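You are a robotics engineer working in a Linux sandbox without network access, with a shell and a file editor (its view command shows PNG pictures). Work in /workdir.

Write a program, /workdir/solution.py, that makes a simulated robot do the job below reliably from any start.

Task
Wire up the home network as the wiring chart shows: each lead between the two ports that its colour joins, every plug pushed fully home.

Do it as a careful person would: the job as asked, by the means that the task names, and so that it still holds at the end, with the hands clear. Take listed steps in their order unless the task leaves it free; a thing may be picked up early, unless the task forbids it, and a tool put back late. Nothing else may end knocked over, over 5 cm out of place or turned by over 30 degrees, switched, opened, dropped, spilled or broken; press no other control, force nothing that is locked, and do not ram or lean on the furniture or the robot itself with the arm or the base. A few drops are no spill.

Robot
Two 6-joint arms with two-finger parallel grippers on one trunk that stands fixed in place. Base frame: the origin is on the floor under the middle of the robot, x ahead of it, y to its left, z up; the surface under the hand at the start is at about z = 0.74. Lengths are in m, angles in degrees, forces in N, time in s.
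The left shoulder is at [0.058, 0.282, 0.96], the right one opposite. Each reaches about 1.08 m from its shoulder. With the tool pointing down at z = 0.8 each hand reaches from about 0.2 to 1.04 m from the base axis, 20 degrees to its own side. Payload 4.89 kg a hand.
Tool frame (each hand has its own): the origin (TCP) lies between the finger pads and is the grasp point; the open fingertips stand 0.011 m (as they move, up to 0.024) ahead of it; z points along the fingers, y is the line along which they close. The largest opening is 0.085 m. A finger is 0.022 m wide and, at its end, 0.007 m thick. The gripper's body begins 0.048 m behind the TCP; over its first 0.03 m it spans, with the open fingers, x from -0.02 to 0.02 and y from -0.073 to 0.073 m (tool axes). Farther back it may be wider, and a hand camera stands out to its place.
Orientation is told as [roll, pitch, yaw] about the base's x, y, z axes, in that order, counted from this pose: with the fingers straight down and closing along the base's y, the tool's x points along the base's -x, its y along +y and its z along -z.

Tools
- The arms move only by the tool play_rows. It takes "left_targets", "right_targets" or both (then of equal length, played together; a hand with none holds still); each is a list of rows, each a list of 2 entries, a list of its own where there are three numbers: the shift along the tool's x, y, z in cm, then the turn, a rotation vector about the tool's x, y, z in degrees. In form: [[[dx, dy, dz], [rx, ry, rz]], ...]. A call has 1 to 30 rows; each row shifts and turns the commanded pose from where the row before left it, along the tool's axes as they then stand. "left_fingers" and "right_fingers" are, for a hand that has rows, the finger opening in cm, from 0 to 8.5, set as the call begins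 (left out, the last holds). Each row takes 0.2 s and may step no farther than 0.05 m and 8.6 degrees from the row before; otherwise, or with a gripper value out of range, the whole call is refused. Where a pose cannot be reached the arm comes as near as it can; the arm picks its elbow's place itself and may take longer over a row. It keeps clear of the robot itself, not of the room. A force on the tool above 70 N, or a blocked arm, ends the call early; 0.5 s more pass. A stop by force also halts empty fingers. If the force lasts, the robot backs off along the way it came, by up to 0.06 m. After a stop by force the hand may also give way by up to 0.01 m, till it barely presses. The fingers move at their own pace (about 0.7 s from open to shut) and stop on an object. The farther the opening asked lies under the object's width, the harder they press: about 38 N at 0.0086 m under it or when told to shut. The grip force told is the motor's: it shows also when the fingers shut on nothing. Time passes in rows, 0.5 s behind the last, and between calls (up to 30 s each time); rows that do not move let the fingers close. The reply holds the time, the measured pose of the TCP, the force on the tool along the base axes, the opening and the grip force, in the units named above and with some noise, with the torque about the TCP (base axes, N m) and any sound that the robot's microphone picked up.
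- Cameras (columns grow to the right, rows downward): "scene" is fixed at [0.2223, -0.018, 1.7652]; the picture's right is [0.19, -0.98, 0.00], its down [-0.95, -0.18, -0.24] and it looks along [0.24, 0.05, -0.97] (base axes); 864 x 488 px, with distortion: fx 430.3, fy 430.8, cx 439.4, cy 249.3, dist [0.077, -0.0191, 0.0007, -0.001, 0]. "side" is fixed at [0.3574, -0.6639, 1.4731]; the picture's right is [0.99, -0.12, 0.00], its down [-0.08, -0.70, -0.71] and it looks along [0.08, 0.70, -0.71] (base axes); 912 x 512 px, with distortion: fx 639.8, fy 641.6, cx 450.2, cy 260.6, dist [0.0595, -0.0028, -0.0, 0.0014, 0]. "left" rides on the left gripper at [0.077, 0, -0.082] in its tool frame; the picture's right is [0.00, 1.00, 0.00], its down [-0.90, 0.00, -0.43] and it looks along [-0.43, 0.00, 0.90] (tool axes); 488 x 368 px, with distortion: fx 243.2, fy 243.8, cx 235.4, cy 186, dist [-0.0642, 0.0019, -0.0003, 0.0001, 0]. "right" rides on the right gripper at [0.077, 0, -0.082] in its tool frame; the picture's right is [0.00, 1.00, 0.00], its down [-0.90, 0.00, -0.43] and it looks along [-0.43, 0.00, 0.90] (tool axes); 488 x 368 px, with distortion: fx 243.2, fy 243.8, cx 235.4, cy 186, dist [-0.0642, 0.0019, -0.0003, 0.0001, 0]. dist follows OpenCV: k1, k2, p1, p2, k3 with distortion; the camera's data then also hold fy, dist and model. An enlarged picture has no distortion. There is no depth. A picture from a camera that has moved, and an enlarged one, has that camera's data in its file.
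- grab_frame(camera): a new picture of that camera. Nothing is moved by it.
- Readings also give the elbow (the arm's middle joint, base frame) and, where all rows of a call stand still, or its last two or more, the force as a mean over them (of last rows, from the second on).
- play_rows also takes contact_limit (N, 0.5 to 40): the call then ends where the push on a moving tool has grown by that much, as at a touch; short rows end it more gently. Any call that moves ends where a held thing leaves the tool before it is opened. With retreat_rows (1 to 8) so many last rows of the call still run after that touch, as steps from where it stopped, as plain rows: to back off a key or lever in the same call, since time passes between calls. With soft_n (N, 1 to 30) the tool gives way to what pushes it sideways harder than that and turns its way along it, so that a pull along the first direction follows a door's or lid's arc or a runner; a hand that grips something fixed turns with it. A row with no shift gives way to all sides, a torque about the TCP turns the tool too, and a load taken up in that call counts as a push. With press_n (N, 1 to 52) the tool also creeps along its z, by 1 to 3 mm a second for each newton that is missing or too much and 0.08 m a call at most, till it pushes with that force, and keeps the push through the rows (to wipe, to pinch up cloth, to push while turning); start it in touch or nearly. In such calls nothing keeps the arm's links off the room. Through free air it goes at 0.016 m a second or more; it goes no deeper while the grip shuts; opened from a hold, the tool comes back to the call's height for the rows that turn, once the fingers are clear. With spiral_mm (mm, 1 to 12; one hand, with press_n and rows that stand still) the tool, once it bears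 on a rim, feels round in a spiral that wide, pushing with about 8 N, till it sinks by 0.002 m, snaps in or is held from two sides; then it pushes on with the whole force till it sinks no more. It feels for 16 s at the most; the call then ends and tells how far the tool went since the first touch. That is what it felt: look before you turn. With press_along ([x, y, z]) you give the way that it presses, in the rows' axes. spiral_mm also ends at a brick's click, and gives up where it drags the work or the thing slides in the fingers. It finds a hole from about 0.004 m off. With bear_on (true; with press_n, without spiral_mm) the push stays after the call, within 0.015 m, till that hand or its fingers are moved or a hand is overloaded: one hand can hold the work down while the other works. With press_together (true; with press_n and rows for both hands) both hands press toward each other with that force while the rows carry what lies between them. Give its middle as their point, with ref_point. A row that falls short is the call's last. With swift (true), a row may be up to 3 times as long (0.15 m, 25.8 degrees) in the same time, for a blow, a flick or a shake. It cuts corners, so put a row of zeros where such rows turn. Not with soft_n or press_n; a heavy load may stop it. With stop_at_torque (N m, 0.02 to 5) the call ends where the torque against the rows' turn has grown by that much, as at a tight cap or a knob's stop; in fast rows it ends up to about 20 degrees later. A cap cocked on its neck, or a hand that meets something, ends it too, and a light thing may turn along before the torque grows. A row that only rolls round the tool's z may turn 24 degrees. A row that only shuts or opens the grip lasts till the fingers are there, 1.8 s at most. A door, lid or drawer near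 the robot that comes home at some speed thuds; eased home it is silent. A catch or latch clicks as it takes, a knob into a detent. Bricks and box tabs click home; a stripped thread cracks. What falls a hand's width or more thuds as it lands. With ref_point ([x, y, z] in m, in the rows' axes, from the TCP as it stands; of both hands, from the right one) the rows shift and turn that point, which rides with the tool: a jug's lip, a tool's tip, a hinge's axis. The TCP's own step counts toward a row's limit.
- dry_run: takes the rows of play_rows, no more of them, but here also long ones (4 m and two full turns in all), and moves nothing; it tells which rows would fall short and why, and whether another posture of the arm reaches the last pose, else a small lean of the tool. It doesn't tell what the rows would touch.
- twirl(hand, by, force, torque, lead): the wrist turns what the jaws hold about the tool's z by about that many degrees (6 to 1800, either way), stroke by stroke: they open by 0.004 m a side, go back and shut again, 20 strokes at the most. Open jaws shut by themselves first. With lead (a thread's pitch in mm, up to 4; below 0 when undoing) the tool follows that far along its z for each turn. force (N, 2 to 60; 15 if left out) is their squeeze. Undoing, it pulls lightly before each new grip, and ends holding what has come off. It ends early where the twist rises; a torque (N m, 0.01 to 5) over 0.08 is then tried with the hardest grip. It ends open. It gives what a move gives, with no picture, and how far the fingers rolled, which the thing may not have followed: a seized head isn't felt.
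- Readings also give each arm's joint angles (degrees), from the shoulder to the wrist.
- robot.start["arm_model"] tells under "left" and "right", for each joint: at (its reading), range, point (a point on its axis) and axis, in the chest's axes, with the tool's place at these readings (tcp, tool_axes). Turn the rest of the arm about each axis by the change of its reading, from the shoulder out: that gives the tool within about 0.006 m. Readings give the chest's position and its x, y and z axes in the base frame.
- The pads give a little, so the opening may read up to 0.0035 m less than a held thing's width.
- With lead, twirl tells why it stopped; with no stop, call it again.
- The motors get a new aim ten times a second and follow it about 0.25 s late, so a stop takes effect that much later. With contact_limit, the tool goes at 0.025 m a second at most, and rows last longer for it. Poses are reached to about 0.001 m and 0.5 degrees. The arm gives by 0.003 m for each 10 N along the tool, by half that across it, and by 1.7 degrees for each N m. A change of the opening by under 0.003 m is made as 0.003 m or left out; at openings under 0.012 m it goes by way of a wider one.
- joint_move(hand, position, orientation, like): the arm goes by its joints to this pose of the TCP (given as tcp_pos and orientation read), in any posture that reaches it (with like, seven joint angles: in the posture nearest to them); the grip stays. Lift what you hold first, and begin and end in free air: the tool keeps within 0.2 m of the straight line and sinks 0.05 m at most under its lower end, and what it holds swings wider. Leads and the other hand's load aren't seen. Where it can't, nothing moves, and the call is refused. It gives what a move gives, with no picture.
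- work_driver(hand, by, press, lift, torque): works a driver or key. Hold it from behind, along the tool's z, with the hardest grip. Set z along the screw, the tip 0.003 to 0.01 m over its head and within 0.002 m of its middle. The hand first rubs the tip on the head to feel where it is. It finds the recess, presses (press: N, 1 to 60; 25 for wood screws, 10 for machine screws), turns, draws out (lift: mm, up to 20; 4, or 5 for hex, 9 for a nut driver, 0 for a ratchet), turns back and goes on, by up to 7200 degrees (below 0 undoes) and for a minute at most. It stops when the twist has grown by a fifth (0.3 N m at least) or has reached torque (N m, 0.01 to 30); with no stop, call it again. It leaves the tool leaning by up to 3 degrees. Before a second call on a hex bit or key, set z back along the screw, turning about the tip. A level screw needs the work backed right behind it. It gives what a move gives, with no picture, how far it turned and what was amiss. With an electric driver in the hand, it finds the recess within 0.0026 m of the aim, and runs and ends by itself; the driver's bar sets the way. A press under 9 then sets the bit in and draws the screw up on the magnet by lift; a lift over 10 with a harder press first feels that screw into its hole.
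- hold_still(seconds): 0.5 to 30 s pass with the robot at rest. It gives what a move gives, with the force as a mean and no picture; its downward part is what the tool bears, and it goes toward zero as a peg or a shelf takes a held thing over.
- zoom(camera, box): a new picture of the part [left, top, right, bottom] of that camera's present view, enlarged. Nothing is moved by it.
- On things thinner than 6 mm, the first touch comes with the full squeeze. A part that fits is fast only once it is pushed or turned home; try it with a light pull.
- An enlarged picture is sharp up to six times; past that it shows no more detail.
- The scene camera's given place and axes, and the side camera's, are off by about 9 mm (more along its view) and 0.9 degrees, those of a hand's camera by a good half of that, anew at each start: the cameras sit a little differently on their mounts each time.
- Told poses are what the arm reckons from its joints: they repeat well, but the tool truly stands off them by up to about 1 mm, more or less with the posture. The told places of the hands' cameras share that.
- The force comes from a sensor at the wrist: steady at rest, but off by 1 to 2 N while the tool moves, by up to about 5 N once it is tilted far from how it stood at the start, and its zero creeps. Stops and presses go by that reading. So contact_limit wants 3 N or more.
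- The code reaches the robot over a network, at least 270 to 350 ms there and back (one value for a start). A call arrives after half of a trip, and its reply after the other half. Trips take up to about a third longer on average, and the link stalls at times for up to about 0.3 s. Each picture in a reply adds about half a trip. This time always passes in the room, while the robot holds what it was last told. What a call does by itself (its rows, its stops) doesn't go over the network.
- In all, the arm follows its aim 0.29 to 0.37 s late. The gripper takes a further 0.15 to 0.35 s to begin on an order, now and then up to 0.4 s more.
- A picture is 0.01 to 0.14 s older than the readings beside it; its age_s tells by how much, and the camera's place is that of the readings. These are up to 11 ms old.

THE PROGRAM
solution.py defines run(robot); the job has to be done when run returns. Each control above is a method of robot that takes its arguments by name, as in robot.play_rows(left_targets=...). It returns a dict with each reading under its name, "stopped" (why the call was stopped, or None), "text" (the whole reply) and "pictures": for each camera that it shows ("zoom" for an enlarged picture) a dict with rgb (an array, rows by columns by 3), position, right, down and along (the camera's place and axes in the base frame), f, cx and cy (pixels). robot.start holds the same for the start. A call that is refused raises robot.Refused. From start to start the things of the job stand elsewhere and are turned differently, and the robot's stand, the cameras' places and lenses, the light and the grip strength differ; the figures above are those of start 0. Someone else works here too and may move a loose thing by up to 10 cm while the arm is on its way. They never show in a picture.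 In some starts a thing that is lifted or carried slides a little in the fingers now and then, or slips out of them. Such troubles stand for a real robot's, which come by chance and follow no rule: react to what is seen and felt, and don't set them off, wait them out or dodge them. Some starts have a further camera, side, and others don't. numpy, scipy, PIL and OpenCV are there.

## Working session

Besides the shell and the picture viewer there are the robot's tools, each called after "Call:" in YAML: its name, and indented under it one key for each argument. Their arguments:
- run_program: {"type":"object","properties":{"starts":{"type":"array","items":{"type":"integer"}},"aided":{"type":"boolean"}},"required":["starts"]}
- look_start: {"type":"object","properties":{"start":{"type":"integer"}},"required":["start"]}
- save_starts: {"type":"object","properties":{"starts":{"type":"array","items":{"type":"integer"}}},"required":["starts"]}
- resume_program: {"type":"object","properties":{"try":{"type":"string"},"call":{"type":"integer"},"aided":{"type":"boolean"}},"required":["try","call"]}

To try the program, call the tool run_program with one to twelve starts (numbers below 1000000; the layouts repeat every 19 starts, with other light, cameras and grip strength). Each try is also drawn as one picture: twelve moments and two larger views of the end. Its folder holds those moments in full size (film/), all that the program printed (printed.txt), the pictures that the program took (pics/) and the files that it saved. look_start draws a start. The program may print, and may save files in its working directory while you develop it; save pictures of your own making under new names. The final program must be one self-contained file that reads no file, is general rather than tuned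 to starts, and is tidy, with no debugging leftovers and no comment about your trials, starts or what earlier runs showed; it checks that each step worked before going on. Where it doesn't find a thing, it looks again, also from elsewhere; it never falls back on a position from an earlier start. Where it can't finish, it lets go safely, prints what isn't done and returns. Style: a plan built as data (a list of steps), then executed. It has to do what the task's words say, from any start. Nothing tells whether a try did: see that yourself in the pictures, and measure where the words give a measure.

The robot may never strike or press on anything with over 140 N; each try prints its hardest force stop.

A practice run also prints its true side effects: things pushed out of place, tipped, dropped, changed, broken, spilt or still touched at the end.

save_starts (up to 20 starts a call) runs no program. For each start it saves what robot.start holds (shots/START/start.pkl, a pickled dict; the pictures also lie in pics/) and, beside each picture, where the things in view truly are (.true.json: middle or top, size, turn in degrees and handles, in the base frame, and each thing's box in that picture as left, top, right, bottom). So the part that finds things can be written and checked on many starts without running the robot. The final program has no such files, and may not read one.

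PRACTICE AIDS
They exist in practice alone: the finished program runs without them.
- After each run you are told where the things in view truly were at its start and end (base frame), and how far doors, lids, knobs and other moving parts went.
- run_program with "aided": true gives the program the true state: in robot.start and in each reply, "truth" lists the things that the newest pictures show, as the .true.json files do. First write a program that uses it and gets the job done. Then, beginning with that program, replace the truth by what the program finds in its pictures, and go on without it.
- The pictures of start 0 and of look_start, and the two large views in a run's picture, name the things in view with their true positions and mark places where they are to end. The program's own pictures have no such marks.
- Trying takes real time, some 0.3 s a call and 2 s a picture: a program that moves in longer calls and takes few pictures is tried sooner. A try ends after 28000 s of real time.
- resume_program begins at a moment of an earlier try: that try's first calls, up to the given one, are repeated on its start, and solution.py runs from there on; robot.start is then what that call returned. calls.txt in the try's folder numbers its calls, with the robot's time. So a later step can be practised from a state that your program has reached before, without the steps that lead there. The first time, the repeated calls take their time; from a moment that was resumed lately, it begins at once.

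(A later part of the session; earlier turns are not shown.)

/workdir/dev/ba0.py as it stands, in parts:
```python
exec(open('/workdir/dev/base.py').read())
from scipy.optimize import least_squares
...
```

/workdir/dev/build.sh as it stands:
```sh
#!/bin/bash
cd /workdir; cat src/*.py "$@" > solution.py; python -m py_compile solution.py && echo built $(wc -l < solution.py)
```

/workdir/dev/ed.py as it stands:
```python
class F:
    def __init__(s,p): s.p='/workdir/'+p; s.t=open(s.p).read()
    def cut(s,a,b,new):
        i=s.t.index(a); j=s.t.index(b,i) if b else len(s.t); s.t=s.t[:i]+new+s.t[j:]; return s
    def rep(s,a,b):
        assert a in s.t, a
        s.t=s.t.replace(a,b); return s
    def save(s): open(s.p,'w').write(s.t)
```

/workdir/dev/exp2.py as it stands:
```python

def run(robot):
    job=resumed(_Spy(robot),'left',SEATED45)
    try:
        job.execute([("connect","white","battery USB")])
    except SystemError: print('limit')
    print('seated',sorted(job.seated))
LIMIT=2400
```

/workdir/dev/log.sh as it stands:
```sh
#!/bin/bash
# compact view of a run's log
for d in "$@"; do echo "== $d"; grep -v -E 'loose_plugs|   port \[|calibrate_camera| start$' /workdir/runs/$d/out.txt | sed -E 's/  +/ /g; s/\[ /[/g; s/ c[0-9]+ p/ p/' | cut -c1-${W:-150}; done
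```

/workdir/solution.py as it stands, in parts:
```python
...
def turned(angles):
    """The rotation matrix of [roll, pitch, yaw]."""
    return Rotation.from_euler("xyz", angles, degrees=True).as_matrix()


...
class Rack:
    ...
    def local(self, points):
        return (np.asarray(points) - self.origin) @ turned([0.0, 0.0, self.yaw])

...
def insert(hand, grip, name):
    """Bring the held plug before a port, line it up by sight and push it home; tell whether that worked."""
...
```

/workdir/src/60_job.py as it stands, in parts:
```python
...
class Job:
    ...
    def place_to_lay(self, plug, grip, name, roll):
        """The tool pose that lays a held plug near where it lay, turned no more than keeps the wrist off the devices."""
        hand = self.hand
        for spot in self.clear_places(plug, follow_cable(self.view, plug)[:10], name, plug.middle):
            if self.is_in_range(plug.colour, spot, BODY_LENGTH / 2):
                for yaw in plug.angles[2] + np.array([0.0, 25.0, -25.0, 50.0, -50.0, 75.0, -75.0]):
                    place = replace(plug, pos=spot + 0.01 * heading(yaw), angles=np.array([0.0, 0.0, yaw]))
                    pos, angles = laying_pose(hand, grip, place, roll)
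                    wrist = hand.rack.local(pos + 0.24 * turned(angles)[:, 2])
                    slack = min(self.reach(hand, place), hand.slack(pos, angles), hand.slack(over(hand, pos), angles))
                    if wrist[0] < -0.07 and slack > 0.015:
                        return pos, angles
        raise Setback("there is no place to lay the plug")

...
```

Call:
resume_program:
  try: "031_start77"
  call: 132

```text
start 77: the program ran to its end; ended at 452 s after 56 calls; force stops 0; side effects: none; picture: runs/043_start77/film.png
truly, at the start (base frame, m): black lead middle [0.48, 0.158, 0.743]; black plug middle [0.463, 0.298, 0.746], turned 4.0 degrees; black plug middle [0.504, 0.297, 0.746], turned -2.0 degrees; red lead middle [0.312, -0.026, 0.742]; red plug middle [0.339, -0.165, 0.746], turned -161.0 degrees; red plug middle [0.377, -0.151, 0.746], turned -161.0 degrees; white lead middle [0.353, 0.173, 0.742]; white plug middle [0.382, 0.311, 0.745], turned -20.0 degrees; white plug middle [0.419, 0.298, 0.746], turned -20.0 degrees; blue lead middle [0.494, -0.091, 0.742]; blue plug middle [0.49, -0.235, 0.746], turned -173.0 degrees; blue plug middle [0.529, -0.23, 0.746], turned -173.0 degrees; yellow lead middle [0.53, 0.161, 0.744]; yellow plug middle [0.606, 0.284, 0.746], turned -37.0 degrees; yellow plug middle [0.639, 0.251, 0.746], turned -43.0 degrees; main board middle [0.573, -0.425, 0.769], turned -90.0 degrees
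truly, at the end (base frame, m): black lead middle [0.505, 0.028, 0.745]; black plug middle [0.474, 0.167, 0.746], turned 5.0 degrees; black plug middle [0.514, 0.168, 0.746], turned 4.0 degrees; red lead middle [0.312, -0.026, 0.742]; red plug middle [0.339, -0.165, 0.746], turned -161.0 degrees; red plug middle [0.377, -0.151, 0.746], turned -161.0 degrees; white lead middle [0.353, 0.173, 0.742]; white plug middle [0.382, 0.311, 0.745], turned -20.0 degrees; white plug middle [0.419, 0.298, 0.746], turned -20.0 degrees; blue lead middle [0.493, -0.091, 0.742]; blue plug middle [0.49, -0.235, 0.746], turned -173.0 degrees; blue plug middle [0.529, -0.23, 0.746], turned -173.0 degrees; yellow lead middle [0.551, -0.152, 0.762]; yellow plug middle [0.646, -0.102, 0.786], turned -89.0 degrees; yellow plug middle [0.646, -0.262, 0.786], turned -90.0 degrees; main board middle [0.573, -0.425, 0.769], turned -90.0 degrees
[] ['drive LAN', 'router LAN 1']
```

```bash
cd /workdir && W=170 dev/log.sh 043_start77 | head -60; dev/build.sh dev/hooks.py dev/state_022_45.py dev/exp_common.py dev/exp2.py
```

```text
== 043_start77
[316 p6] examine right -> <yellow lan [568.5 228.1 747.8] [88.6 -0. 92.7] s0.85> no truth
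[330 p7] pick right -> <grip [13.24 -0. -18.34] p-0.6 roll90> w 0.0127 z 26.2 s0.88 no truth
[344 p7] rebend right [0.523 0.226 0.772] 92.7441 -> None 
[365 p7] put_down right [0.523 0.226 0.772] [-55. 0.577 92.744] None -> None 
[385 p13] examine right -> <yellow lan [550.5 226.4 746.8] [-3. -0. 92.5] s0.91> no truth
[398 p14] pick right -> <grip [13.42 -0. -18.06] p-1.4 roll0> w 0.0149 z 25.2 s1.00 no truth
[428 p15] measure_grip right -> (<grip [14.41 0.2 -18.12] p-1.3 roll0> ) s0.77 moved [1. 0.2 -0.1] [0. 0.1 -0.3] no truth
[444 p15] push dy,dz [-0.3 -0.3] [-0.3 -0. ] gap:force 13.2:1 10.4:4 6.9:7 5.1:11 2.0:15 0.4:24 0.2:38 0.4:2
[450 p15] insert right drive LAN -> True 
[451 p16] plug_in_port right yellow drive LAN -> <yellow lan [645.3 -260.9 786.3] [-0. -0.1 0. ] s0.85> gap -0.3
[451 p16] PRINT [] ['drive LAN', 'router LAN 1']
built 1802
```

Call:
resume_program:
  try: "022_start45"
  call: 428

```text
start 45: the program ran to its end; ended at 1386 s after 93 calls; force stops 0; side effects: none; picture: runs/044_start45/film.png
truly, at the start (base frame, m): black lead middle [0.417, 0.106, 0.743]; black plug middle [0.434, 0.245, 0.746], turned -10.0 degrees; black plug middle [0.473, 0.236, 0.746], turned -11.0 degrees; red lead middle [0.315, -0.107, 0.742]; red plug middle [0.326, -0.248, 0.746], turned -167.0 degrees; red plug middle [0.365, -0.239, 0.746], turned -167.0 degrees; white lead middle [0.442, 0.073, 0.744]; white plug middle [0.349, 0.186, 0.745], turned 23.0 degrees; white plug middle [0.399, 0.203, 0.746], turned 39.0 degrees; blue lead middle [0.513, -0.153, 0.742]; blue plug middle [0.41, -0.254, 0.746], turned 143.0 degrees; blue plug middle [0.443, -0.277, 0.746], turned 143.0 degrees; yellow lead middle [0.577, 0.053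, 0.742]; yellow plug middle [0.542, 0.189, 0.746], turned 5.0 degrees; yellow plug middle [0.582, 0.198, 0.746], turned 5.0 degrees; wiring chart middle [0.841, 0.014, 0.948], turned -90.0 degrees
truly, at the end (base frame, m): black lead middle [0.499, -0.119, 0.772]; black plug middle [0.434, 0.001, 0.746], turned 19.0 degrees; black plug middle [0.472, 0.018, 0.748], turned 19.0 degrees; red lead middle [0.315, -0.107, 0.742]; red plug middle [0.326, -0.248, 0.746], turned -167.0 degrees; red plug middle [0.365, -0.239, 0.746], turned -167.0 degrees; white lead middle [0.525, -0.077, 0.785]; white plug middle [0.594, 0.06, 0.787], turned 90.0 degrees; white plug middle [0.594, -0.22, 0.786], turned -91.0 degrees; blue lead middle [0.529, 0.095, 0.762]; blue plug middle [0.596, 0.233, 0.786], turned 90.0 degrees; blue plug middle [0.596, -0.058, 0.786], turned -90.0 degrees; yellow lead middle [0.518, -0.148, 0.769]; yellow plug middle [0.596, -0.102, 0.786], turned -90.0 degrees; yellow plug middle [0.596, -0.262, 0.786], turned -90.0 degrees; wiring chart middle [0.841, 0.014, 0.948], turned -90.0 degrees
connect white, battery USB: the cable is not where it seemed to lie
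seated ['battery USB', 'drive LAN', 'drive POWER', 'modem LAN', 'router LAN 1', 'router WAN']
```

```bash
cd /workdir; W=170 dev/log.sh 044_start45 | head -60
```

```text
== 044_start45
[1131 p6] examine right -> <white usb [292.4 61.4 748.2] [96.2 0. 14.2] s0.99> no truth
[1146 p7] pick right -> <grip [13.76 -0. -18.29] p0.1 roll90> w 0.0099 z 26.7 s0.57 no truth
[1160 p7] rebend right [0.329 0.052 0.77 ] 14.2157 -> None 
[1182 p7] put_down right [0.329 0.052 0.77 ] [-55. -0.126 14.216] None -> None 
[1203 p13] examine right -> <white usb [321.6 42.1 748.2] [89.5 0. -22.6] s0.95> no truth
[1218 p14] pick right -> <grip [14.77 -0. -18.56] p-0.7 roll90> w 0.0099 z 27.3 s0.67 no truth
[1250 p14] stop at [352.2 -17.7 1192.3] [-0.4 -2.5 -2.6] w 0.0099
[1250 p14] straighten right [0.328 0.005 0.77 ] [0.566 -0.221 0.786] -> None 
[1268 p14] REACH right hand out of reach, approached as far as the arm can: row 8 (row 8: the arm would meet the robot's body; short by 0.005 m and 0.0 degrees)
[1268 p14] stop at [328. 3.7 806.1] [-2.9 3.2 0.8] w 0.0099
[1278 p14] put_down right [0.328 0.005 0.77 ] [-55. 0.714 132.93 ] [0.566 -0.221 0.786] -> None 
[1300 p20] examine right -> <white usb [301. 69.2 744.7] [2.8 -0. 37.1] s0.86> no truth
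[1306 p21] tug right white <hold [293. 30.] away -20 len 0.058> [0.37 -0.029 0.782] [0. 0. -55.095] SETBACK the cable is not where it seemed to lie
[1306 p21] PRINT connect white, battery USB: the cable is not where it seemed to lie
[1327 p27] examine right -> <white usb [301.1 69.3 744.7] [0.8 -0. 37. ] s0.87> no truth
[1341 p28] pick right -> <grip [13.36 0. -18.3 ] p-2.1 roll0> w 0.0167 z 24.1 s0.96 no truth
[1362 p29] measure_grip right -> (<grip [13.45 -0.53 -18.05] p-3.2 roll0> ) s0.74 moved [0.1 -0.5 0.3] [0. -1.1 0.2] no truth
[1378 p29] push dy,dz [0.1 0.2] [-0.4 -0.9] gap:force 10.0:1 7.1:4 5.0:10 2.7:12 -0.0:18 -0.0:30 -0.0:1
[1384 p29] insert right battery USB -> True 
[1385 p30] plug_in_port right white battery USB -> <white usb [593.7 59.6 785.7] [-0.1 -0.1 -0.2] s0.97> gap -0.7
[1385 p30] PRINT seated ['battery USB', 'drive LAN', 'drive POWER', 'modem LAN', 'router LAN 1', 'router WAN']
```

```bash
cd /workdir && cat > /tmp/e2.py <<'EOF'
import sys; sys.path.insert(0,'/workdir/dev')
from ed import F
F('src/60_job.py').rep('''turned no more than keeps the wrist off the devices."""''','''turned no more than keeps the wrist off devices and trunk."""''').rep('''                    wrist = hand.rack.local(pos + 0.24 * turned(angles)[:, 2])
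''','''                    wrist = pos + 0.24 * turned(angles)[:, 2]
''').rep('''                    if wrist[0] < -0.07 and slack > 0.015:''','''                    if hand.rack.local(wrist)[0] < -0.07 and wrist[0] > 0.24 and slack > 0.015:''').save()
EOF
python /tmp/e2.py && dev/build.sh && cp solution.py dev/solution_045.py && cp -r src src_045 && awk 'length>140' solution.py | wc -l; python -m pyflakes solution.py 2>&1 | head
```

```text
built 1618
0
python3.13: No module named pyflakes
```

Call:
run_program:
  starts: [76,79,87,108,71,73,75,96,85,83,131,97]

```text
start 76: the program ran to its end; ended at 1228 s after 521 calls; force stops 0; side effects: none; picture: runs/045_start76/film.png
truly, at the start (base frame, m): black lead middle [0.382, 0.101, 0.742]; black plug middle [0.42, 0.237, 0.746], turned -24.0 degrees; black plug middle [0.456, 0.221, 0.746], turned -24.0 degrees; red lead middle [0.402, -0.049, 0.744]; red plug middle [0.347, -0.18, 0.746], turned 163.0 degrees; red plug middle [0.383, -0.187, 0.746], turned 170.0 degrees; white lead middle [0.273, 0.115, 0.742]; white plug middle [0.302, 0.253, 0.745], turned -20.0 degrees; white plug middle [0.34, 0.239, 0.746], turned -20.0 degrees; blue lead middle [0.454, -0.152, 0.742]; blue plug middle [0.518, -0.28, 0.746], turned -146.0 degrees; blue plug middle [0.551, -0.256, 0.746], turned -146.0 degrees; yellow lead middle [0.568, 0.095, 0.742]; yellow plug middle [0.561, 0.234, 0.746], turned 4.0 degrees; yellow plug middle [0.601, 0.236, 0.746], turned 4.0 degrees; main board middle [0.523, -0.425, 0.769], turned -90.0 degrees
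truly, at the end (base frame, m): black lead middle [0.468, 0.215, 0.762]; black plug middle [0.595, 0.15, 0.786], turned -90.0 degrees; black plug middle [0.595, 0.277, 0.786], turned -90.0 degrees; red lead middle [0.467, 0.038, 0.761]; red plug middle [0.595, 0.105, 0.786], turned -90.0 degrees; red plug middle [0.595, -0.015, 0.786], turned -90.0 degrees; white lead middle [0.528, -0.091, 0.771]; white plug middle [0.594, 0.06, 0.786], turned -89.0 degrees; white plug middle [0.594, -0.22, 0.786], turned -90.0 degrees; blue lead middle [0.503, 0.086, 0.758]; blue plug middle [0.596, 0.233, 0.786], turned -90.0 degrees; blue plug middle [0.596, -0.058, 0.786], turned -90.0 degrees; yellow lead middle [0.496, -0.151, 0.766]; yellow plug middle [0.596, -0.102, 0.786], turned -89.0 degrees; yellow plug middle [0.596, -0.262, 0.786], turned -91.0 degrees
All five leads are wired as the chart shows.

start 79: the program ran to its end; ended at 1339 s after 552 calls; force stops 0; side effects: none; picture: runs/045_start79/film.png
truly, at the start (base frame, m): black lead middle [0.342, 0.124, 0.744]; black plug middle [0.378, 0.26, 0.746], turned -24.0 degrees; black plug middle [0.415, 0.246, 0.746], turned -25.0 degrees; red lead middle [0.403, 0.007, 0.743]; red plug middle [0.312, -0.105, 0.746], turned 146.0 degrees; red plug middle [0.35, -0.121, 0.746], turned 155.0 degrees; white lead middle [0.37, 0.198, 0.742]; white plug middle [0.271, 0.3, 0.745], turned 35.0 degrees; white plug middle [0.304, 0.323, 0.746], turned 35.0 degrees; blue lead middle [0.393, 0.024, 0.745]; blue plug middle [0.409, -0.124, 0.747], turned -166.0 degrees; blue plug middle [0.446, -0.103, 0.746], turned -171.0 degrees; yellow lead middle [0.525, 0.162, 0.742]; yellow plug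 middle [0.477, 0.293, 0.746], turned 21.0 degrees; yellow plug middle [0.515, 0.307, 0.746], turned 21.0 degrees; wiring chart middle [0.79, 0.063, 0.948], turned -92.0 degrees
truly, at the end (base frame, m): black lead middle [0.487, 0.168, 0.783]; black plug middle [0.545, 0.326, 0.786], turned -88.0 degrees; black plug middle [0.544, 0.199, 0.786], turned -87.0 degrees; red lead middle [0.485, 0.082, 0.778]; red plug middle [0.545, 0.155, 0.786], turned -89.0 degrees; red plug middle [0.545, 0.035, 0.786], turned -89.0 degrees; white lead middle [0.484, 0.004, 0.779]; white plug middle [0.544, 0.11, 0.786], turned -91.0 degrees; white plug middle [0.545, -0.169, 0.786], turned -92.0 degrees; blue lead middle [0.484, 0.112, 0.774]; blue plug middle [0.546, -0.008, 0.786], turned -89.0 degrees; blue plug middle [0.546, 0.283, 0.786], turned -90.0 degrees; yellow lead middle [0.442, -0.103, 0.772]; yellow plug middle [0.546, -0.052, 0.786], turned -89.0 degrees; yellow plug middle [0.546, -0.212, 0.786], turned 89.0 degrees
All five leads are wired as the chart shows.

start 87: the program ran to its end; ended at 1311 s after 552 calls; force stops 0; side effects: none; picture: runs/045_start87/film.png
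truly, at the start (base frame, m): black lead middle [0.57, 0.132, 0.742]; black plug middle [0.574, 0.273, 0.746], turned -10.0 degrees; black plug middle [0.613, 0.266, 0.746], turned -10.0 degrees; red lead middle [0.432, -0.071, 0.742]; red plug middle [0.38, -0.203, 0.746], turned 167.0 degrees; red plug middle [0.419, -0.212, 0.746], turned 167.0 degrees; white lead middle [0.367, 0.208, 0.742]; white plug middle [0.354, 0.349, 0.745], turned -3.0 degrees; white plug middle [0.394, 0.347, 0.746], turned -3.0 degrees; blue lead middle [0.63, -0.079, 0.742]; blue plug middle [0.601, -0.209, 0.746], turned 158.0 degrees; blue plug middle [0.638, -0.224, 0.746], turned 158.0 degrees; yellow lead middle [0.461, 0.225, 0.742]; yellow plug middle [0.505, 0.361, 0.746], turned -26.0 degrees; yellow plug middle [0.541, 0.344, 0.746], turned -26.0 degrees; folded red t-shirt middle [0.494, 0.561, 0.792], turned -90.0 degrees
truly, at the end (base frame, m): black lead middle [0.587, 0.197, 0.759]; black plug middle [0.645, 0.2, 0.786], turned -90.0 degrees; black plug middle [0.645, 0.327, 0.786], turned -89.0 degrees; red lead middle [0.516, 0.09, 0.763]; red plug middle [0.645, 0.155, 0.786], turned -90.0 degrees; red plug middle [0.645, 0.035, 0.786], turned -90.0 degrees; white lead middle [0.568, -0.038, 0.769]; white plug middle [0.644, 0.11, 0.786], turned -89.0 degrees; white plug middle [0.645, -0.17, 0.786], turned -90.0 degrees; blue lead middle [0.569, 0.136, 0.768]; blue plug middle [0.646, -0.008, 0.786], turned -91.0 degrees; blue plug middle [0.646, 0.283, 0.786], turned -90.0 degrees; yellow lead middle [0.524, -0.129, 0.758]; yellow plug middle [0.646, -0.212, 0.786], turned -90.0 degrees; yellow plug middle [0.646, -0.052, 0.786], turned -90.0 degrees
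All five leads are wired as the chart shows.

start 108: the program ran to its end; ended at 1475 s after 616 calls; force stops 0; side effects: none; picture: runs/045_start108/film.png
truly, at the start (base frame, m): black lead middle [0.423, 0.074, 0.742]; black plug middle [0.362, 0.201, 0.746], turned 17.0 degrees; black plug middle [0.4, 0.213, 0.746], turned 17.0 degrees; red lead middle [0.34, -0.066, 0.743]; red plug middle [0.276, -0.191, 0.746], turned 163.0 degrees; red plug middle [0.314, -0.206, 0.746], turned 161.0 degrees; white lead middle [0.308, 0.008, 0.743]; white plug middle [0.272, 0.144, 0.745], turned 7.0 degrees; white plug middle [0.311, 0.149, 0.746], turned 5.0 degrees; blue lead middle [0.505, -0.152, 0.742]; blue plug middle [0.464, -0.282, 0.746], turned 157.0 degrees; blue plug middle [0.501, -0.297, 0.746], turned 157.0 degrees; yellow lead middle [0.529, 0.087, 0.742]; yellow plug middle [0.506, 0.228, 0.746], turned 1.0 degrees; yellow plug middle [0.546, 0.229, 0.746], turned 1.0 degrees; wiring chart middle [0.789, -0.041, 0.948], turned -91.0 degrees
truly, at the end (base frame, m): black lead middle [0.42, 0.168, 0.759]; black plug middle [0.545, 0.1, 0.786], turned -90.0 degrees; black plug middle [0.545, 0.227, 0.786], turned -90.0 degrees; red lead middle [0.417, -0.002, 0.762]; red plug middle [0.545, 0.055, 0.785], turned -90.0 degrees; red plug middle [0.545, -0.065, 0.786], turned -91.0 degrees; white lead middle [0.463, -0.12, 0.767]; white plug middle [0.544, 0.009, 0.786], turned -88.0 degrees; white plug middle [0.544, -0.269, 0.786], turned -93.0 degrees; blue lead middle [0.462, 0.033, 0.762]; blue plug middle [0.546, 0.183, 0.786], turned -89.0 degrees; blue plug middle [0.546, -0.108, 0.786], turned -91.0 degrees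; yellow lead middle [0.476, -0.19, 0.762]; yellow plug middle [0.546, -0.152, 0.786], turned -89.0 degrees; yellow plug middle [0.546, -0.312, 0.786], turned 89.0 degrees
All five leads are wired as the chart shows.

start 71: the program ran to its end; ended at 1199 s after 489 calls; force stops 0; side effects: none; picture: runs/045_start71/film.png
truly, at the start (base frame, m): black lead middle [0.481, 0.092, 0.742]; black plug middle [0.473, 0.233, 0.746], turned -5.0 degrees; black plug middle [0.512, 0.23, 0.746], turned -5.0 degrees; red lead middle [0.442, -0.108, 0.742]; red plug middle [0.338, -0.204, 0.746], turned 142.0 degrees; red plug middle [0.37, -0.229, 0.746], turned 142.0 degrees; white lead middle [0.351, 0.065, 0.742]; white plug middle [0.41, 0.193, 0.745], turned -33.0 degrees; white plug middle [0.444, 0.172, 0.746], turned -33.0 degrees; blue lead middle [0.603, -0.199, 0.742]; blue plug middle [0.531, -0.316, 0.746], turned 147.0 degrees; blue plug middle [0.564, -0.337, 0.746], turned 147.0 degrees; yellow lead middle [0.63, 0.015, 0.742]; yellow plug middle [0.602, 0.145, 0.746], turned 21.0 degrees; yellow plug middle [0.64, 0.159, 0.746], turned 21.0 degrees; folded red t-shirt middle [0.494, 0.461, 0.792], turned -90.0 degrees
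truly, at the end (base frame, m): black lead middle [0.517, 0.167, 0.761]; black plug middle [0.645, 0.1, 0.785], turned -90.0 degrees; black plug middle [0.645, 0.227, 0.786], turned -90.0 degrees; red lead middle [0.517, -0.002, 0.762]; red plug middle [0.645, 0.055, 0.786], turned -90.0 degrees; red plug middle [0.645, -0.065, 0.786], turned -91.0 degrees; white lead middle [0.563, -0.137, 0.777]; white plug middle [0.644, 0.01, 0.786], turned -89.0 degrees; white plug middle [0.645, -0.27, 0.786], turned -90.0 degrees; blue lead middle [0.579, -0.015, 0.762]; blue plug middle [0.646, 0.183, 0.786], turned -90.0 degrees; blue plug middle [0.646, -0.108, 0.786], turned -90.0 degrees; yellow lead middle [0.569, -0.169, 0.769]; yellow plug middle [0.646, -0.152, 0.786], turned -89.0 degrees; yellow plug middle [0.646, -0.312, 0.786], turned -91.0 degrees
All five leads are wired as the chart shows.

start 73: the program ran to its end; ended at 1353 s after 552 calls; force stops 0; side effects: none; picture: runs/045_start73/film.png
truly, at the start (base frame, m): black lead middle [0.469, 0.032, 0.744]; black plug middle [0.491, 0.175, 0.746], turned -18.0 degrees; black plug middle [0.528, 0.156, 0.746], turned -10.0 degrees; red lead middle [0.345, -0.169, 0.742]; red plug middle [0.388, -0.303, 0.746], turned -154.0 degrees; red plug middle [0.424, -0.286, 0.746], turned -154.0 degrees; white lead middle [0.415, 0.1, 0.742]; white plug middle [0.362, 0.23, 0.745], turned 14.0 degrees; white plug middle [0.4, 0.241, 0.746], turned 12.0 degrees; blue lead middle [0.509, -0.089, 0.745]; blue plug middle [0.584, -0.21, 0.746], turned -144.0 degrees; blue plug middle [0.615, -0.186, 0.747], turned -142.0 degrees; yellow lead middle [0.566, 0.001, 0.744]; yellow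 plug middle [0.583, 0.142, 0.746], turned -13.0 degrees; yellow plug middle [0.622, 0.133, 0.746], turned -13.0 degrees; folded red t-shirt middle [0.494, 0.461, 0.792], turned -90.0 degrees
truly, at the end (base frame, m): black lead middle [0.52, 0.154, 0.762]; black plug middle [0.645, 0.1, 0.786], turned -90.0 degrees; black plug middle [0.645, 0.227, 0.786], turned -90.0 degrees; red lead middle [0.516, -0.008, 0.765]; red plug middle [0.645, 0.055, 0.786], turned -90.0 degrees; red plug middle [0.645, -0.065, 0.786], turned -91.0 degrees; white lead middle [0.565, -0.137, 0.775]; white plug middle [0.644, 0.009, 0.786], turned -89.0 degrees; white plug middle [0.645, -0.27, 0.786], turned -90.0 degrees; blue lead middle [0.55, 0.038, 0.769]; blue plug middle [0.646, 0.183, 0.786], turned -90.0 degrees; blue plug middle [0.646, -0.108, 0.786], turned -91.0 degrees; yellow lead middle [0.54, -0.209, 0.765]; yellow plug middle [0.646, -0.152, 0.786], turned -90.0 degrees; yellow plug middle [0.646, -0.312, 0.786], turned -90.0 degrees
All five leads are wired as the chart shows.

start 75: the program ran to its end; ended at 1936 s after 786 calls; force stops 0; side effects: none; picture: runs/045_start75/film.png
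truly, at the start (base frame, m): black lead middle [0.468, 0.174, 0.744]; black plug middle [0.376, 0.282, 0.746], turned 32.0 degrees; black plug middle [0.41, 0.303, 0.746], turned 32.0 degrees; red lead middle [0.234, -0.029, 0.742]; red plug middle [0.259, -0.167, 0.746], turned -162.0 degrees; red plug middle [0.298, -0.156, 0.746], turned -160.0 degrees; white lead middle [0.286, 0.107, 0.742]; white plug middle [0.291, 0.248, 0.745], turned -11.0 degrees; white plug middle [0.33, 0.24, 0.746], turned -11.0 degrees; blue lead middle [0.474, 0.026, 0.742]; blue plug middle [0.442, -0.114, 0.746], turned 175.0 degrees; blue plug middle [0.482, -0.118, 0.746], turned 175.0 degrees; yellow lead middle [0.53, 0.124, 0.745]; yellow plug middle [0.499, 0.252, 0.746], turned 23.0 degrees; yellow plug middle [0.535, 0.269, 0.746], turned 24.0 degrees; wiring chart middle [0.791, 0.071, 0.948], turned -89.0 degrees
truly, at the end (base frame, m): black lead middle [0.416, 0.258, 0.76]; black plug middle [0.545, 0.2, 0.786], turned -91.0 degrees; black plug middle [0.545, 0.327, 0.786], turned -89.0 degrees; red lead middle [0.416, 0.091, 0.764]; red plug middle [0.545, 0.155, 0.786], turned -90.0 degrees; red plug middle [0.545, 0.035, 0.786], turned -91.0 degrees; white lead middle [0.482, -0.044, 0.767]; white plug middle [0.544, 0.11, 0.786], turned -88.0 degrees; white plug middle [0.545, -0.17, 0.786], turned -90.0 degrees; blue lead middle [0.451, 0.136, 0.763]; blue plug middle [0.546, 0.283, 0.786], turned -90.0 degrees; blue plug middle [0.546, -0.008, 0.786], turned -91.0 degrees; yellow lead middle [0.449, -0.141, 0.761]; yellow plug middle [0.546, -0.053, 0.786], turned -88.0 degrees; yellow plug middle [0.546, -0.212, 0.786], turned -90.0 degrees
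connect blue, router WAN: the lead is caught
connect white, battery USB: the fingers came down on something
connect white, drive POWER: no loose plug where one seemed to lie
connect white, drive POWER: the lead is caught
All five leads are wired as the chart shows.

start 96: the program ran to its end; ended at 2280 s after 889 calls; force stops 0; side effects: none; picture: runs/045_start96/film.png
truly, at the start (base frame, m): black lead middle [0.48, 0.158, 0.743]; black plug middle [0.463, 0.298, 0.746], turned 4.0 degrees; black plug middle [0.504, 0.297, 0.746], turned -2.0 degrees; red lead middle [0.312, -0.026, 0.742]; red plug middle [0.339, -0.165, 0.746], turned -161.0 degrees; red plug middle [0.377, -0.151, 0.746], turned -161.0 degrees; white lead middle [0.353, 0.173, 0.742]; white plug middle [0.382, 0.311, 0.745], turned -20.0 degrees; white plug middle [0.419, 0.298, 0.746], turned -20.0 degrees; blue lead middle [0.494, -0.091, 0.742]; blue plug middle [0.49, -0.235, 0.746], turned -173.0 degrees; blue plug middle [0.529, -0.23, 0.746], turned -173.0 degrees; yellow lead middle [0.53, 0.161, 0.744]; yellow plug middle [0.606, 0.284, 0.746], turned -37.0 degrees; yellow plug middle [0.639, 0.251, 0.746], turned -43.0 degrees; main board middle [0.573, -0.425, 0.769], turned -90.0 degrees
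truly, at the end (base frame, m): black lead middle [0.512, 0.198, 0.773]; black plug middle [0.645, 0.15, 0.786], turned -11.0 degrees; black plug middle [0.644, 0.277, 0.786], turned 90.0 degrees; red lead middle [0.52, 0.071, 0.774]; red plug middle [0.644, 0.106, 0.786], turned -93.0 degrees; red plug middle [0.645, -0.015, 0.786], turned -91.0 degrees; white lead middle [0.567, -0.086, 0.779]; white plug middle [0.644, 0.06, 0.786], turned -89.0 degrees; white plug middle [0.645, -0.219, 0.786], turned -91.0 degrees; blue lead middle [0.539, 0.098, 0.769]; blue plug middle [0.646, 0.233, 0.786], turned -89.0 degrees; blue plug middle [0.646, -0.057, 0.786], turned -91.0 degrees; yellow lead middle [0.548, -0.143, 0.776]; yellow plug middle [0.646, -0.101, 0.786], turned -92.0 degrees; yellow plug middle [0.647, -0.262, 0.786], turned 90.0 degrees
connect black, battery 12 V: no loose plug where one seemed to lie
connect black, battery 12 V: no loose plug where one seemed to lie
connect black, battery 12 V: no loose plug where one seemed to lie
connect black, battery 12 V: no loose plug where one seemed to lie
connect black, battery 12 V: the cable is not where it seemed to lie
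connect black, battery 12 V: no loose plug where one seemed to lie
connect black, battery 12 V: no loose plug where one seemed to lie
connect black, battery 12 V: no loose plug where one seemed to lie
clear_ports blue: no loose plug where one seemed to lie
clear_ports white: no loose plug where one seemed to lie
connect black, battery 12 V: no loose plug where one seemed to lie
connect black, battery 12 V: no loose plug where one seemed to lie
connect black, battery 12 V: no loose plug where one seemed to lie
connect black, battery 12 V: no loose plug where one seemed to lie
connect black, battery 12 V: no loose plug where one seemed to lie
All five leads are wired as the chart shows.

start 85: the program ran to its end; ended at 1500 s after 634 calls; force stops 0; side effects: none; picture: runs/045_start85/film.png
truly, at the start (base frame, m): black lead middle [0.499, 0.079, 0.742]; black plug middle [0.418, 0.195, 0.746], turned 27.0 degrees; black plug middle [0.454, 0.213, 0.746], turned 27.0 degrees; red lead middle [0.468, -0.078, 0.743]; red plug middle [0.444, -0.217, 0.746], turned 178.0 degrees; red plug middle [0.484, -0.219, 0.746], turned 179.0 degrees; white lead middle [0.374, -0.009, 0.742]; white plug middle [0.297, 0.11, 0.745], turned 25.0 degrees; white plug middle [0.333, 0.127, 0.746], turned 25.0 degrees; blue lead middle [0.445, -0.161, 0.767]; blue plug middle [0.461, -0.293, 0.746], turned -165.0 degrees; blue plug middle [0.5, -0.283, 0.746], turned -166.0 degrees; yellow lead middle [0.596, 0.089, 0.788]; yellow plug middle [0.531, 0.192, 0.746], turned 23.0 degrees; yellow plug middle [0.568, 0.207, 0.746], turned 23.0 degrees; main board middle [0.523, -0.475, 0.769], turned -90.0 degrees
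truly, at the end (base frame, m): black lead middle [0.471, 0.155, 0.76]; black plug middle [0.594, 0.1, 0.785], turned -90.0 degrees; black plug middle [0.595, 0.227, 0.786], turned -90.0 degrees; red lead middle [0.471, 0.008, 0.757]; red plug middle [0.595, 0.055, 0.786], turned -90.0 degrees; red plug middle [0.595, -0.065, 0.786], turned -90.0 degrees; white lead middle [0.524, -0.144, 0.767]; white plug middle [0.594, 0.01, 0.786], turned -88.0 degrees; white plug middle [0.595, -0.27, 0.785], turned -90.0 degrees; blue lead middle [0.518, 0.034, 0.777]; blue plug middle [0.596, -0.107, 0.786], turned -91.0 degrees; blue plug middle [0.596, 0.183, 0.786], turned -89.0 degrees; yellow lead middle [0.588, -0.211, 0.791]; yellow plug middle [0.596, -0.152, 0.786], turned -90.0 degrees; yellow plug middle [0.597, -0.312, 0.786], turned -90.0 degrees
connect blue, router WAN: the fingers came down on something
All five leads are wired as the chart shows.

start 83: the program ran to its end; ended at 1147 s after 469 calls; force stops 0; side effects: none; picture: runs/045_start83/film.png
truly, at the start (base frame, m): black lead middle [0.417, 0.106, 0.743]; black plug middle [0.434, 0.245, 0.746], turned -10.0 degrees; black plug middle [0.473, 0.236, 0.746], turned -11.0 degrees; red lead middle [0.315, -0.107, 0.742]; red plug middle [0.326, -0.248, 0.746], turned -167.0 degrees; red plug middle [0.365, -0.239, 0.746], turned -167.0 degrees; white lead middle [0.442, 0.073, 0.744]; white plug middle [0.349, 0.186, 0.745], turned 23.0 degrees; white plug middle [0.399, 0.203, 0.746], turned 39.0 degrees; blue lead middle [0.513, -0.153, 0.742]; blue plug middle [0.41, -0.254, 0.746], turned 143.0 degrees; blue plug middle [0.443, -0.277, 0.746], turned 143.0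 degrees; yellow lead middle [0.577, 0.053, 0.742]; yellow plug middle [0.542, 0.189, 0.746], turned 5.0 degrees; yellow plug middle [0.582, 0.198, 0.746], turned 5.0 degrees; wiring chart middle [0.841, 0.014, 0.948], turned -90.0 degrees
truly, at the end (base frame, m): black lead middle [0.538, 0.122, 0.773]; black plug middle [0.595, 0.15, 0.786], turned -90.0 degrees; black plug middle [0.595, 0.277, 0.786], turned -89.0 degrees; red lead middle [0.465, 0.042, 0.766]; red plug middle [0.595, 0.105, 0.786], turned -90.0 degrees; red plug middle [0.595, -0.015, 0.786], turned -90.0 degrees; white lead middle [0.539, -0.061, 0.774]; white plug middle [0.594, 0.059, 0.786], turned -89.0 degrees; white plug middle [0.595, -0.219, 0.786], turned -92.0 degrees; blue lead middle [0.508, 0.07, 0.759]; blue plug middle [0.596, 0.233, 0.786], turned -90.0 degrees; blue plug middle [0.596, -0.058, 0.786], turned -90.0 degrees; yellow lead middle [0.52, -0.149, 0.767]; yellow plug middle [0.596, -0.102, 0.786], turned -90.0 degrees; yellow plug middle [0.596, -0.262, 0.786], turned -90.0 degrees
All five leads are wired as the chart shows.

start 131: the program ran to its end; ended at 1562 s after 631 calls; force stops 0; side effects: none; picture: runs/045_start131/film.png
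truly, at the start (base frame, m): black lead middle [0.477, 0.193, 0.744]; black plug middle [0.402, 0.312, 0.746], turned 21.0 degrees; black plug middle [0.44, 0.33, 0.746], turned 26.0 degrees; red lead middle [0.322, -0.035, 0.742]; red plug middle [0.3, -0.174, 0.746], turned 179.0 degrees; red plug middle [0.34, -0.175, 0.746], turned 179.0 degrees; white lead middle [0.252, 0.217, 0.739]; white plug middle [0.299, 0.35, 0.745], turned -28.0 degrees; white plug middle [0.334, 0.332, 0.746], turned -28.0 degrees; blue lead middle [0.561, 0.028, 0.742]; blue plug middle [0.513, -0.107, 0.746], turned 169.0 degrees; blue plug middle [0.552, -0.115, 0.746], turned 169.0 degrees; yellow lead middle [0.5, 0.228, 0.743]; yellow plug middle [0.555, 0.359, 0.746], turned -30.0 degrees; yellow plug middle [0.59, 0.339, 0.746], turned -31.0 degrees; folded red t-shirt middle [0.444, 0.561, 0.792], turned -90.0 degrees
truly, at the end (base frame, m): black lead middle [0.528, 0.204, 0.765]; black plug middle [0.595, 0.2, 0.786], turned -90.0 degrees; black plug middle [0.594, 0.326, 0.786], turned -88.0 degrees; red lead middle [0.467, 0.089, 0.761]; red plug middle [0.595, 0.155, 0.786], turned -90.0 degrees; red plug middle [0.595, 0.035, 0.786], turned -90.0 degrees; white lead middle [0.513, -0.036, 0.764]; white plug middle [0.594, 0.11, 0.786], turned -89.0 degrees; white plug middle [0.595, -0.17, 0.786], turned -90.0 degrees; blue lead middle [0.524, 0.144, 0.757]; blue plug middle [0.596, 0.283, 0.786], turned -90.0 degrees; blue plug middle [0.596, -0.008, 0.786], turned -91.0 degrees; yellow lead middle [0.507, -0.057, 0.756]; yellow plug middle [0.596, -0.051, 0.786], turned -92.0 degrees; yellow plug middle [0.596, -0.211, 0.786], turned -92.0 degrees
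connect yellow, router LAN 1: the fingers came down on something
All five leads are wired as the chart shows.

start 97: the program ran to its end; ended at 1261 s after 515 calls; force stops 0; side effects: none; picture: runs/045_start97/film.png
truly, at the start (base frame, m): black lead middle [0.441, 0.008, 0.743]; black plug middle [0.463, 0.148, 0.746], turned -14.0 degrees; black plug middle [0.501, 0.135, 0.746], turned -12.0 degrees; red lead middle [0.361, -0.192, 0.741]; red plug middle [0.387, -0.331, 0.746], turned -161.0 degrees; red plug middle [0.425, -0.318, 0.746], turned -161.0 degrees; white lead middle [0.433, 0.103, 0.744]; white plug middle [0.447, 0.242, 0.745], turned -14.0 degrees; white plug middle [0.486, 0.232, 0.746], turned -14.0 degrees; blue lead middle [0.492, -0.051, 0.743]; blue plug middle [0.507, -0.192, 0.746], turned -167.0 degrees; blue plug middle [0.547, -0.185, 0.746], turned -166.0 degrees; yellow lead middle [0.645, 0.037, 0.742]; yellow plug middle [0.623, 0.178, 0.746], turned 1.0 degrees; yellow plug middle [0.663, 0.179, 0.746], turned 1.0 degrees; spacer middle [0.448, -0.391, 0.746], turned 90.0 degrees
truly, at the end (base frame, m): black lead middle [0.569, 0.126, 0.76]; black plug middle [0.695, 0.227, 0.786], turned -90.0 degrees; black plug middle [0.695, 0.1, 0.786], turned -89.0 degrees; red lead middle [0.566, -0.009, 0.765]; red plug middle [0.695, 0.055, 0.786], turned -90.0 degrees; red plug middle [0.695, -0.065, 0.786], turned -90.0 degrees; white lead middle [0.623, -0.136, 0.77]; white plug middle [0.694, 0.01, 0.786], turned -89.0 degrees; white plug middle [0.695, -0.27, 0.786], turned -90.0 degrees; blue lead middle [0.602, 0.038, 0.764]; blue plug middle [0.696, 0.183, 0.786], turned -90.0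 degrees; blue plug middle [0.696, -0.108, 0.786], turned -91.0 degrees; yellow lead middle [0.589, -0.208, 0.765]; yellow plug middle [0.696, -0.152, 0.786], turned -90.0 degrees; yellow plug middle [0.696, -0.312, 0.786], turned -90.0 degrees
All five leads are wired as the chart shows.
```

```bash
cd /workdir; cat dev/gaps.py | head -40; cat dev/byname.py | head -30; ls runs/045_start96 runs/045_start96/film; ls runs/045_start96/pics | wc -l
```

```text
# python dev/gaps.py RUN : re-measure the last ten check pictures of each start of a hook-less run
exec(open('/workdir/dev/lib.py').read())
import itertools
for d in sorted(glob.glob(f'/workdir/runs/{sys.argv[1]}_start*')):
    run=os.path.basename(d).replace('_start','/'); Z=zooms(run); num=lambda p:int(os.path.basename(p).split('_')[0])
    racks=[find_rack(pic(p).without_fingers()) for p in Z[:2]]
    if None in racks: print(run,'no rack'); continue
    rack=Rack((racks[0].origin+racks[1].origin)/2,(racks[0].yaw+racks[1].yaw)/2); cal={}
    for side,k in (('right',2),('left',11)):
        mount,r,n=calibrate([pic(p) for p in Z[k:k+8]],rack); w=np.median(pic(Z[k+8]).rgb.reshape(-1,3),axis=0); w/=w.mean()
        cal[side]=(mount,r,w); rack=r
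    pickle.dump({s:(m,vars(r),w) for s,(m,r,w) in cal.items()},open(d+'/cal.pkl','wb'))
    out=[]
    for p,(_,colour,name) in zip(Z[-10:],CHECK_PLAN):
        side=json.load(open(p[:-4]+'.json')).get('camera'); fs=[]
        for s,(mount,r,w) in cal.items():
            home=Plug(colour,PORTS[name][1],r.port(name)-0.001*heading(r.yaw),np.array([0.,0.,r.yaw]))
            f=fit_plug(home,[pic(p).remounted(mount)],w,[0.004,0.001,0.0002,1.0,1.5,2.0]); fs.append((s,f,r))
        s,f,r=min(fs,key=lambda t:(t[0]!=side,abs(t[2].local(t[1].middle)[1]-PORTS[name][0]-t[2].offsets[name])-0.002*t[1].score))
        out.append(f"{s[0]}{-1000*r.local(f.pos)[0]:+.2f}/{f.score:.1f}")
    print(run,' '.join(out),flush=True)
exec(open('/workdir/dev/lib.py').read())
ims=[]
for run in sys.argv[2:]:
  for n in range(1,200):
    try: d=load(run,n)
    except FileNotFoundError: break
    if d['by'] in sys.argv[1].split(','): ims.append(label(np.clip(d['shot'].rgb*1.3,0,255),f"{run}:{n} {d['angles'][0]:.0f}"))
mont(ims,int(os.environ.get('C',5)),'/workdir/view/show.png',False,float(os.environ.get('X',0.68)))
runs/045_start96:
calls.txt
film
film.png
pics
printed.txt
solution.py

runs/045_start96/film:
00_0s.png
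01_55s.png
02_119s.png
03_199s.png
04_321s.png
05_496s.png
06_774s.png
07_957s.png
08_1185s.png
09_1467s.png
10_1911s.png
11_2280s.png
666
```

View /workdir/runs/045_start96/film.png

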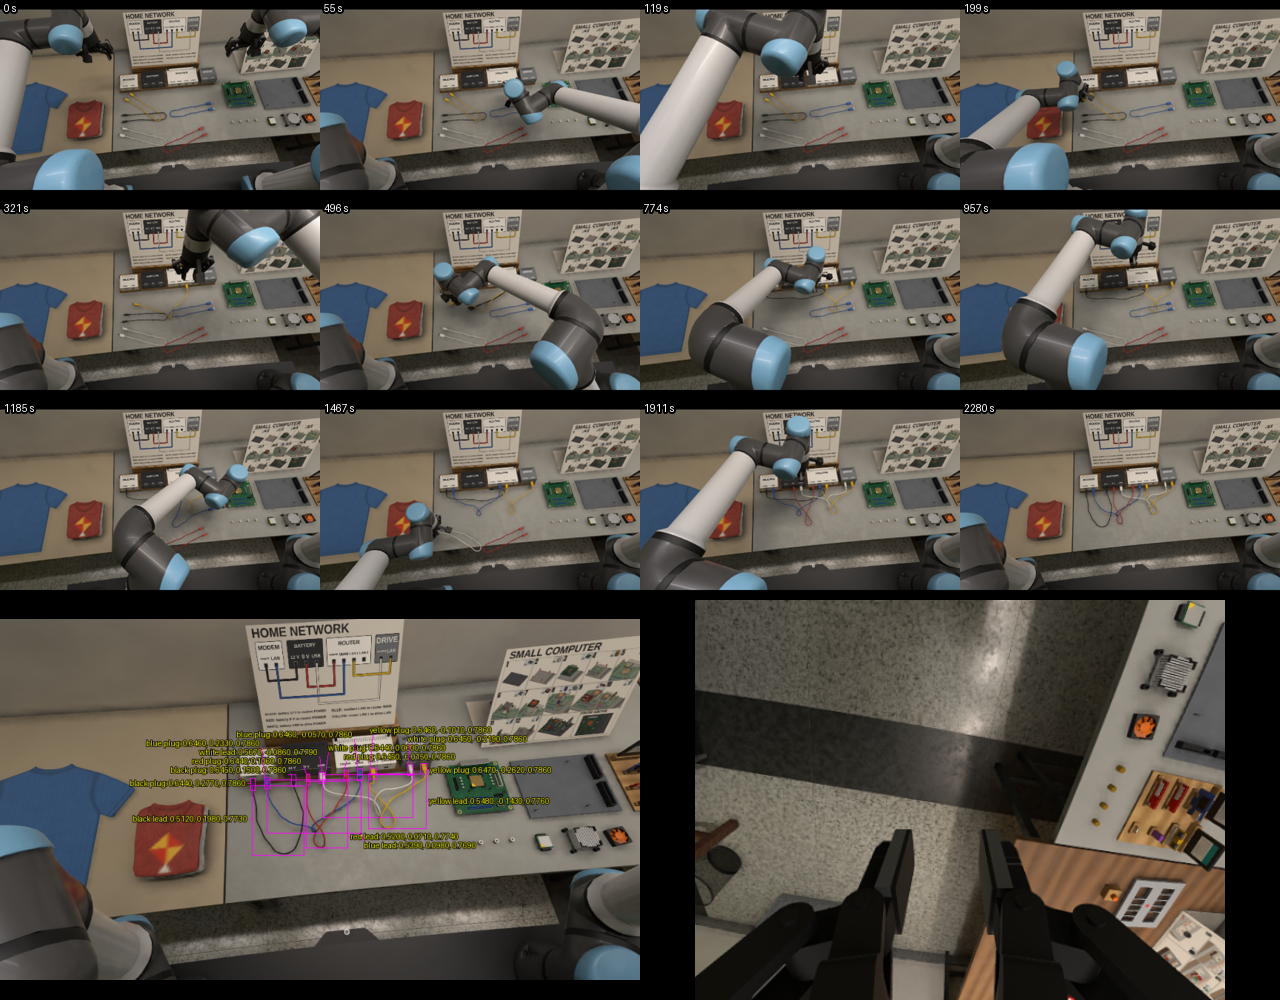

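```bash
cd /workdir && timeout 560 python dev/gaps.py 045
```

```text
045/108 r-1.68/0.6 r-0.10/0.8 r-1.71/0.7 r+0.28/0.8 r-0.34/0.9 r-0.35/1.0 r-0.28/0.8 r-1.23/0.9 r-0.31/1.0 r-0.41/0.8
045/131 l+0.35/0.6 l-0.21/1.0 l-1.39/0.8 l+0.01/0.9 l-0.41/0.8 l-0.40/1.0 l-0.76/0.8 l-0.96/0.9 l-0.58/1.0 l-0.37/0.9
045/71 l-0.33/0.7 l-1.28/0.9 l-2.29/0.6 l-0.24/0.9 l-0.80/0.9 l-0.56/1.0 l-0.90/0.9 l-1.63/0.7 r-0.66/1.0 r-0.65/0.7
045/73 l-0.04/0.6 l-0.79/0.9 l-2.64/0.9 l-0.31/0.9 l-0.55/0.9 l-0.38/1.0 l-0.39/0.9 l-1.05/0.9 r-0.14/1.0 r-0.28/0.8
045/75 l-1.53/0.6 l-0.71/0.8 l-1.57/0.7 l-0.38/0.9 l-0.02/0.9 l-0.21/1.0 l-0.24/1.0 l-0.14/0.9 l-0.25/1.0 l-0.76/0.8
045/76 l+0.32/0.7 l-0.57/0.9 l-1.84/0.5 l-0.17/0.9 l-0.21/0.9 l-0.26/1.0 l-0.62/0.9 l-1.14/0.9 l-0.63/1.0 r-0.20/0.9
045/79 l-0.07/0.8 l-0.57/1.0 l-1.83/0.7 l-0.15/0.9 l-0.53/0.9 l-0.42/1.0 l-0.92/0.8 l-1.13/0.9 l-0.41/1.0 l-0.46/0.8
045/83 l+0.03/0.7 l-0.35/0.8 l-1.40/0.6 l-0.21/0.9 l-0.29/0.9 l-0.34/1.0 l-0.41/0.8 l-0.87/0.9 l-0.44/1.0 r-1.44/0.7
045/85 l-0.25/0.8 l-0.49/1.0 l-1.59/0.7 l-0.03/0.8 l-0.54/0.9 l-0.28/1.0 l-0.10/1.0 l-0.77/0.7 r-0.13/1.0 r-1.73/0.6
045/87 l-0.34/0.7 l-0.67/0.9 r-9.48/0.9 l-0.17/0.8 l-0.53/0.9 l-0.36/1.0 l-0.60/1.0 l-0.61/0.8 l-1.01/0.9 r-0.46/0.8
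045/96 l+0.28/0.6 l-0.90/1.0 l-2.37/0.5 l-0.01/0.9 l-0.51/0.9 l-0.27/1.0 l-0.33/0.8 l-0.32/0.8 r-0.56/1.0 r-0.23/0.9
045/97 l-0.12/0.7 l-0.61/0.8 l-1.40/0.7 l-0.20/0.9 l-0.27/0.9 l-0.17/1.0 l-0.48/0.8 r-0.84/0.9 r-0.47/1.0 r-0.43/0.8
```

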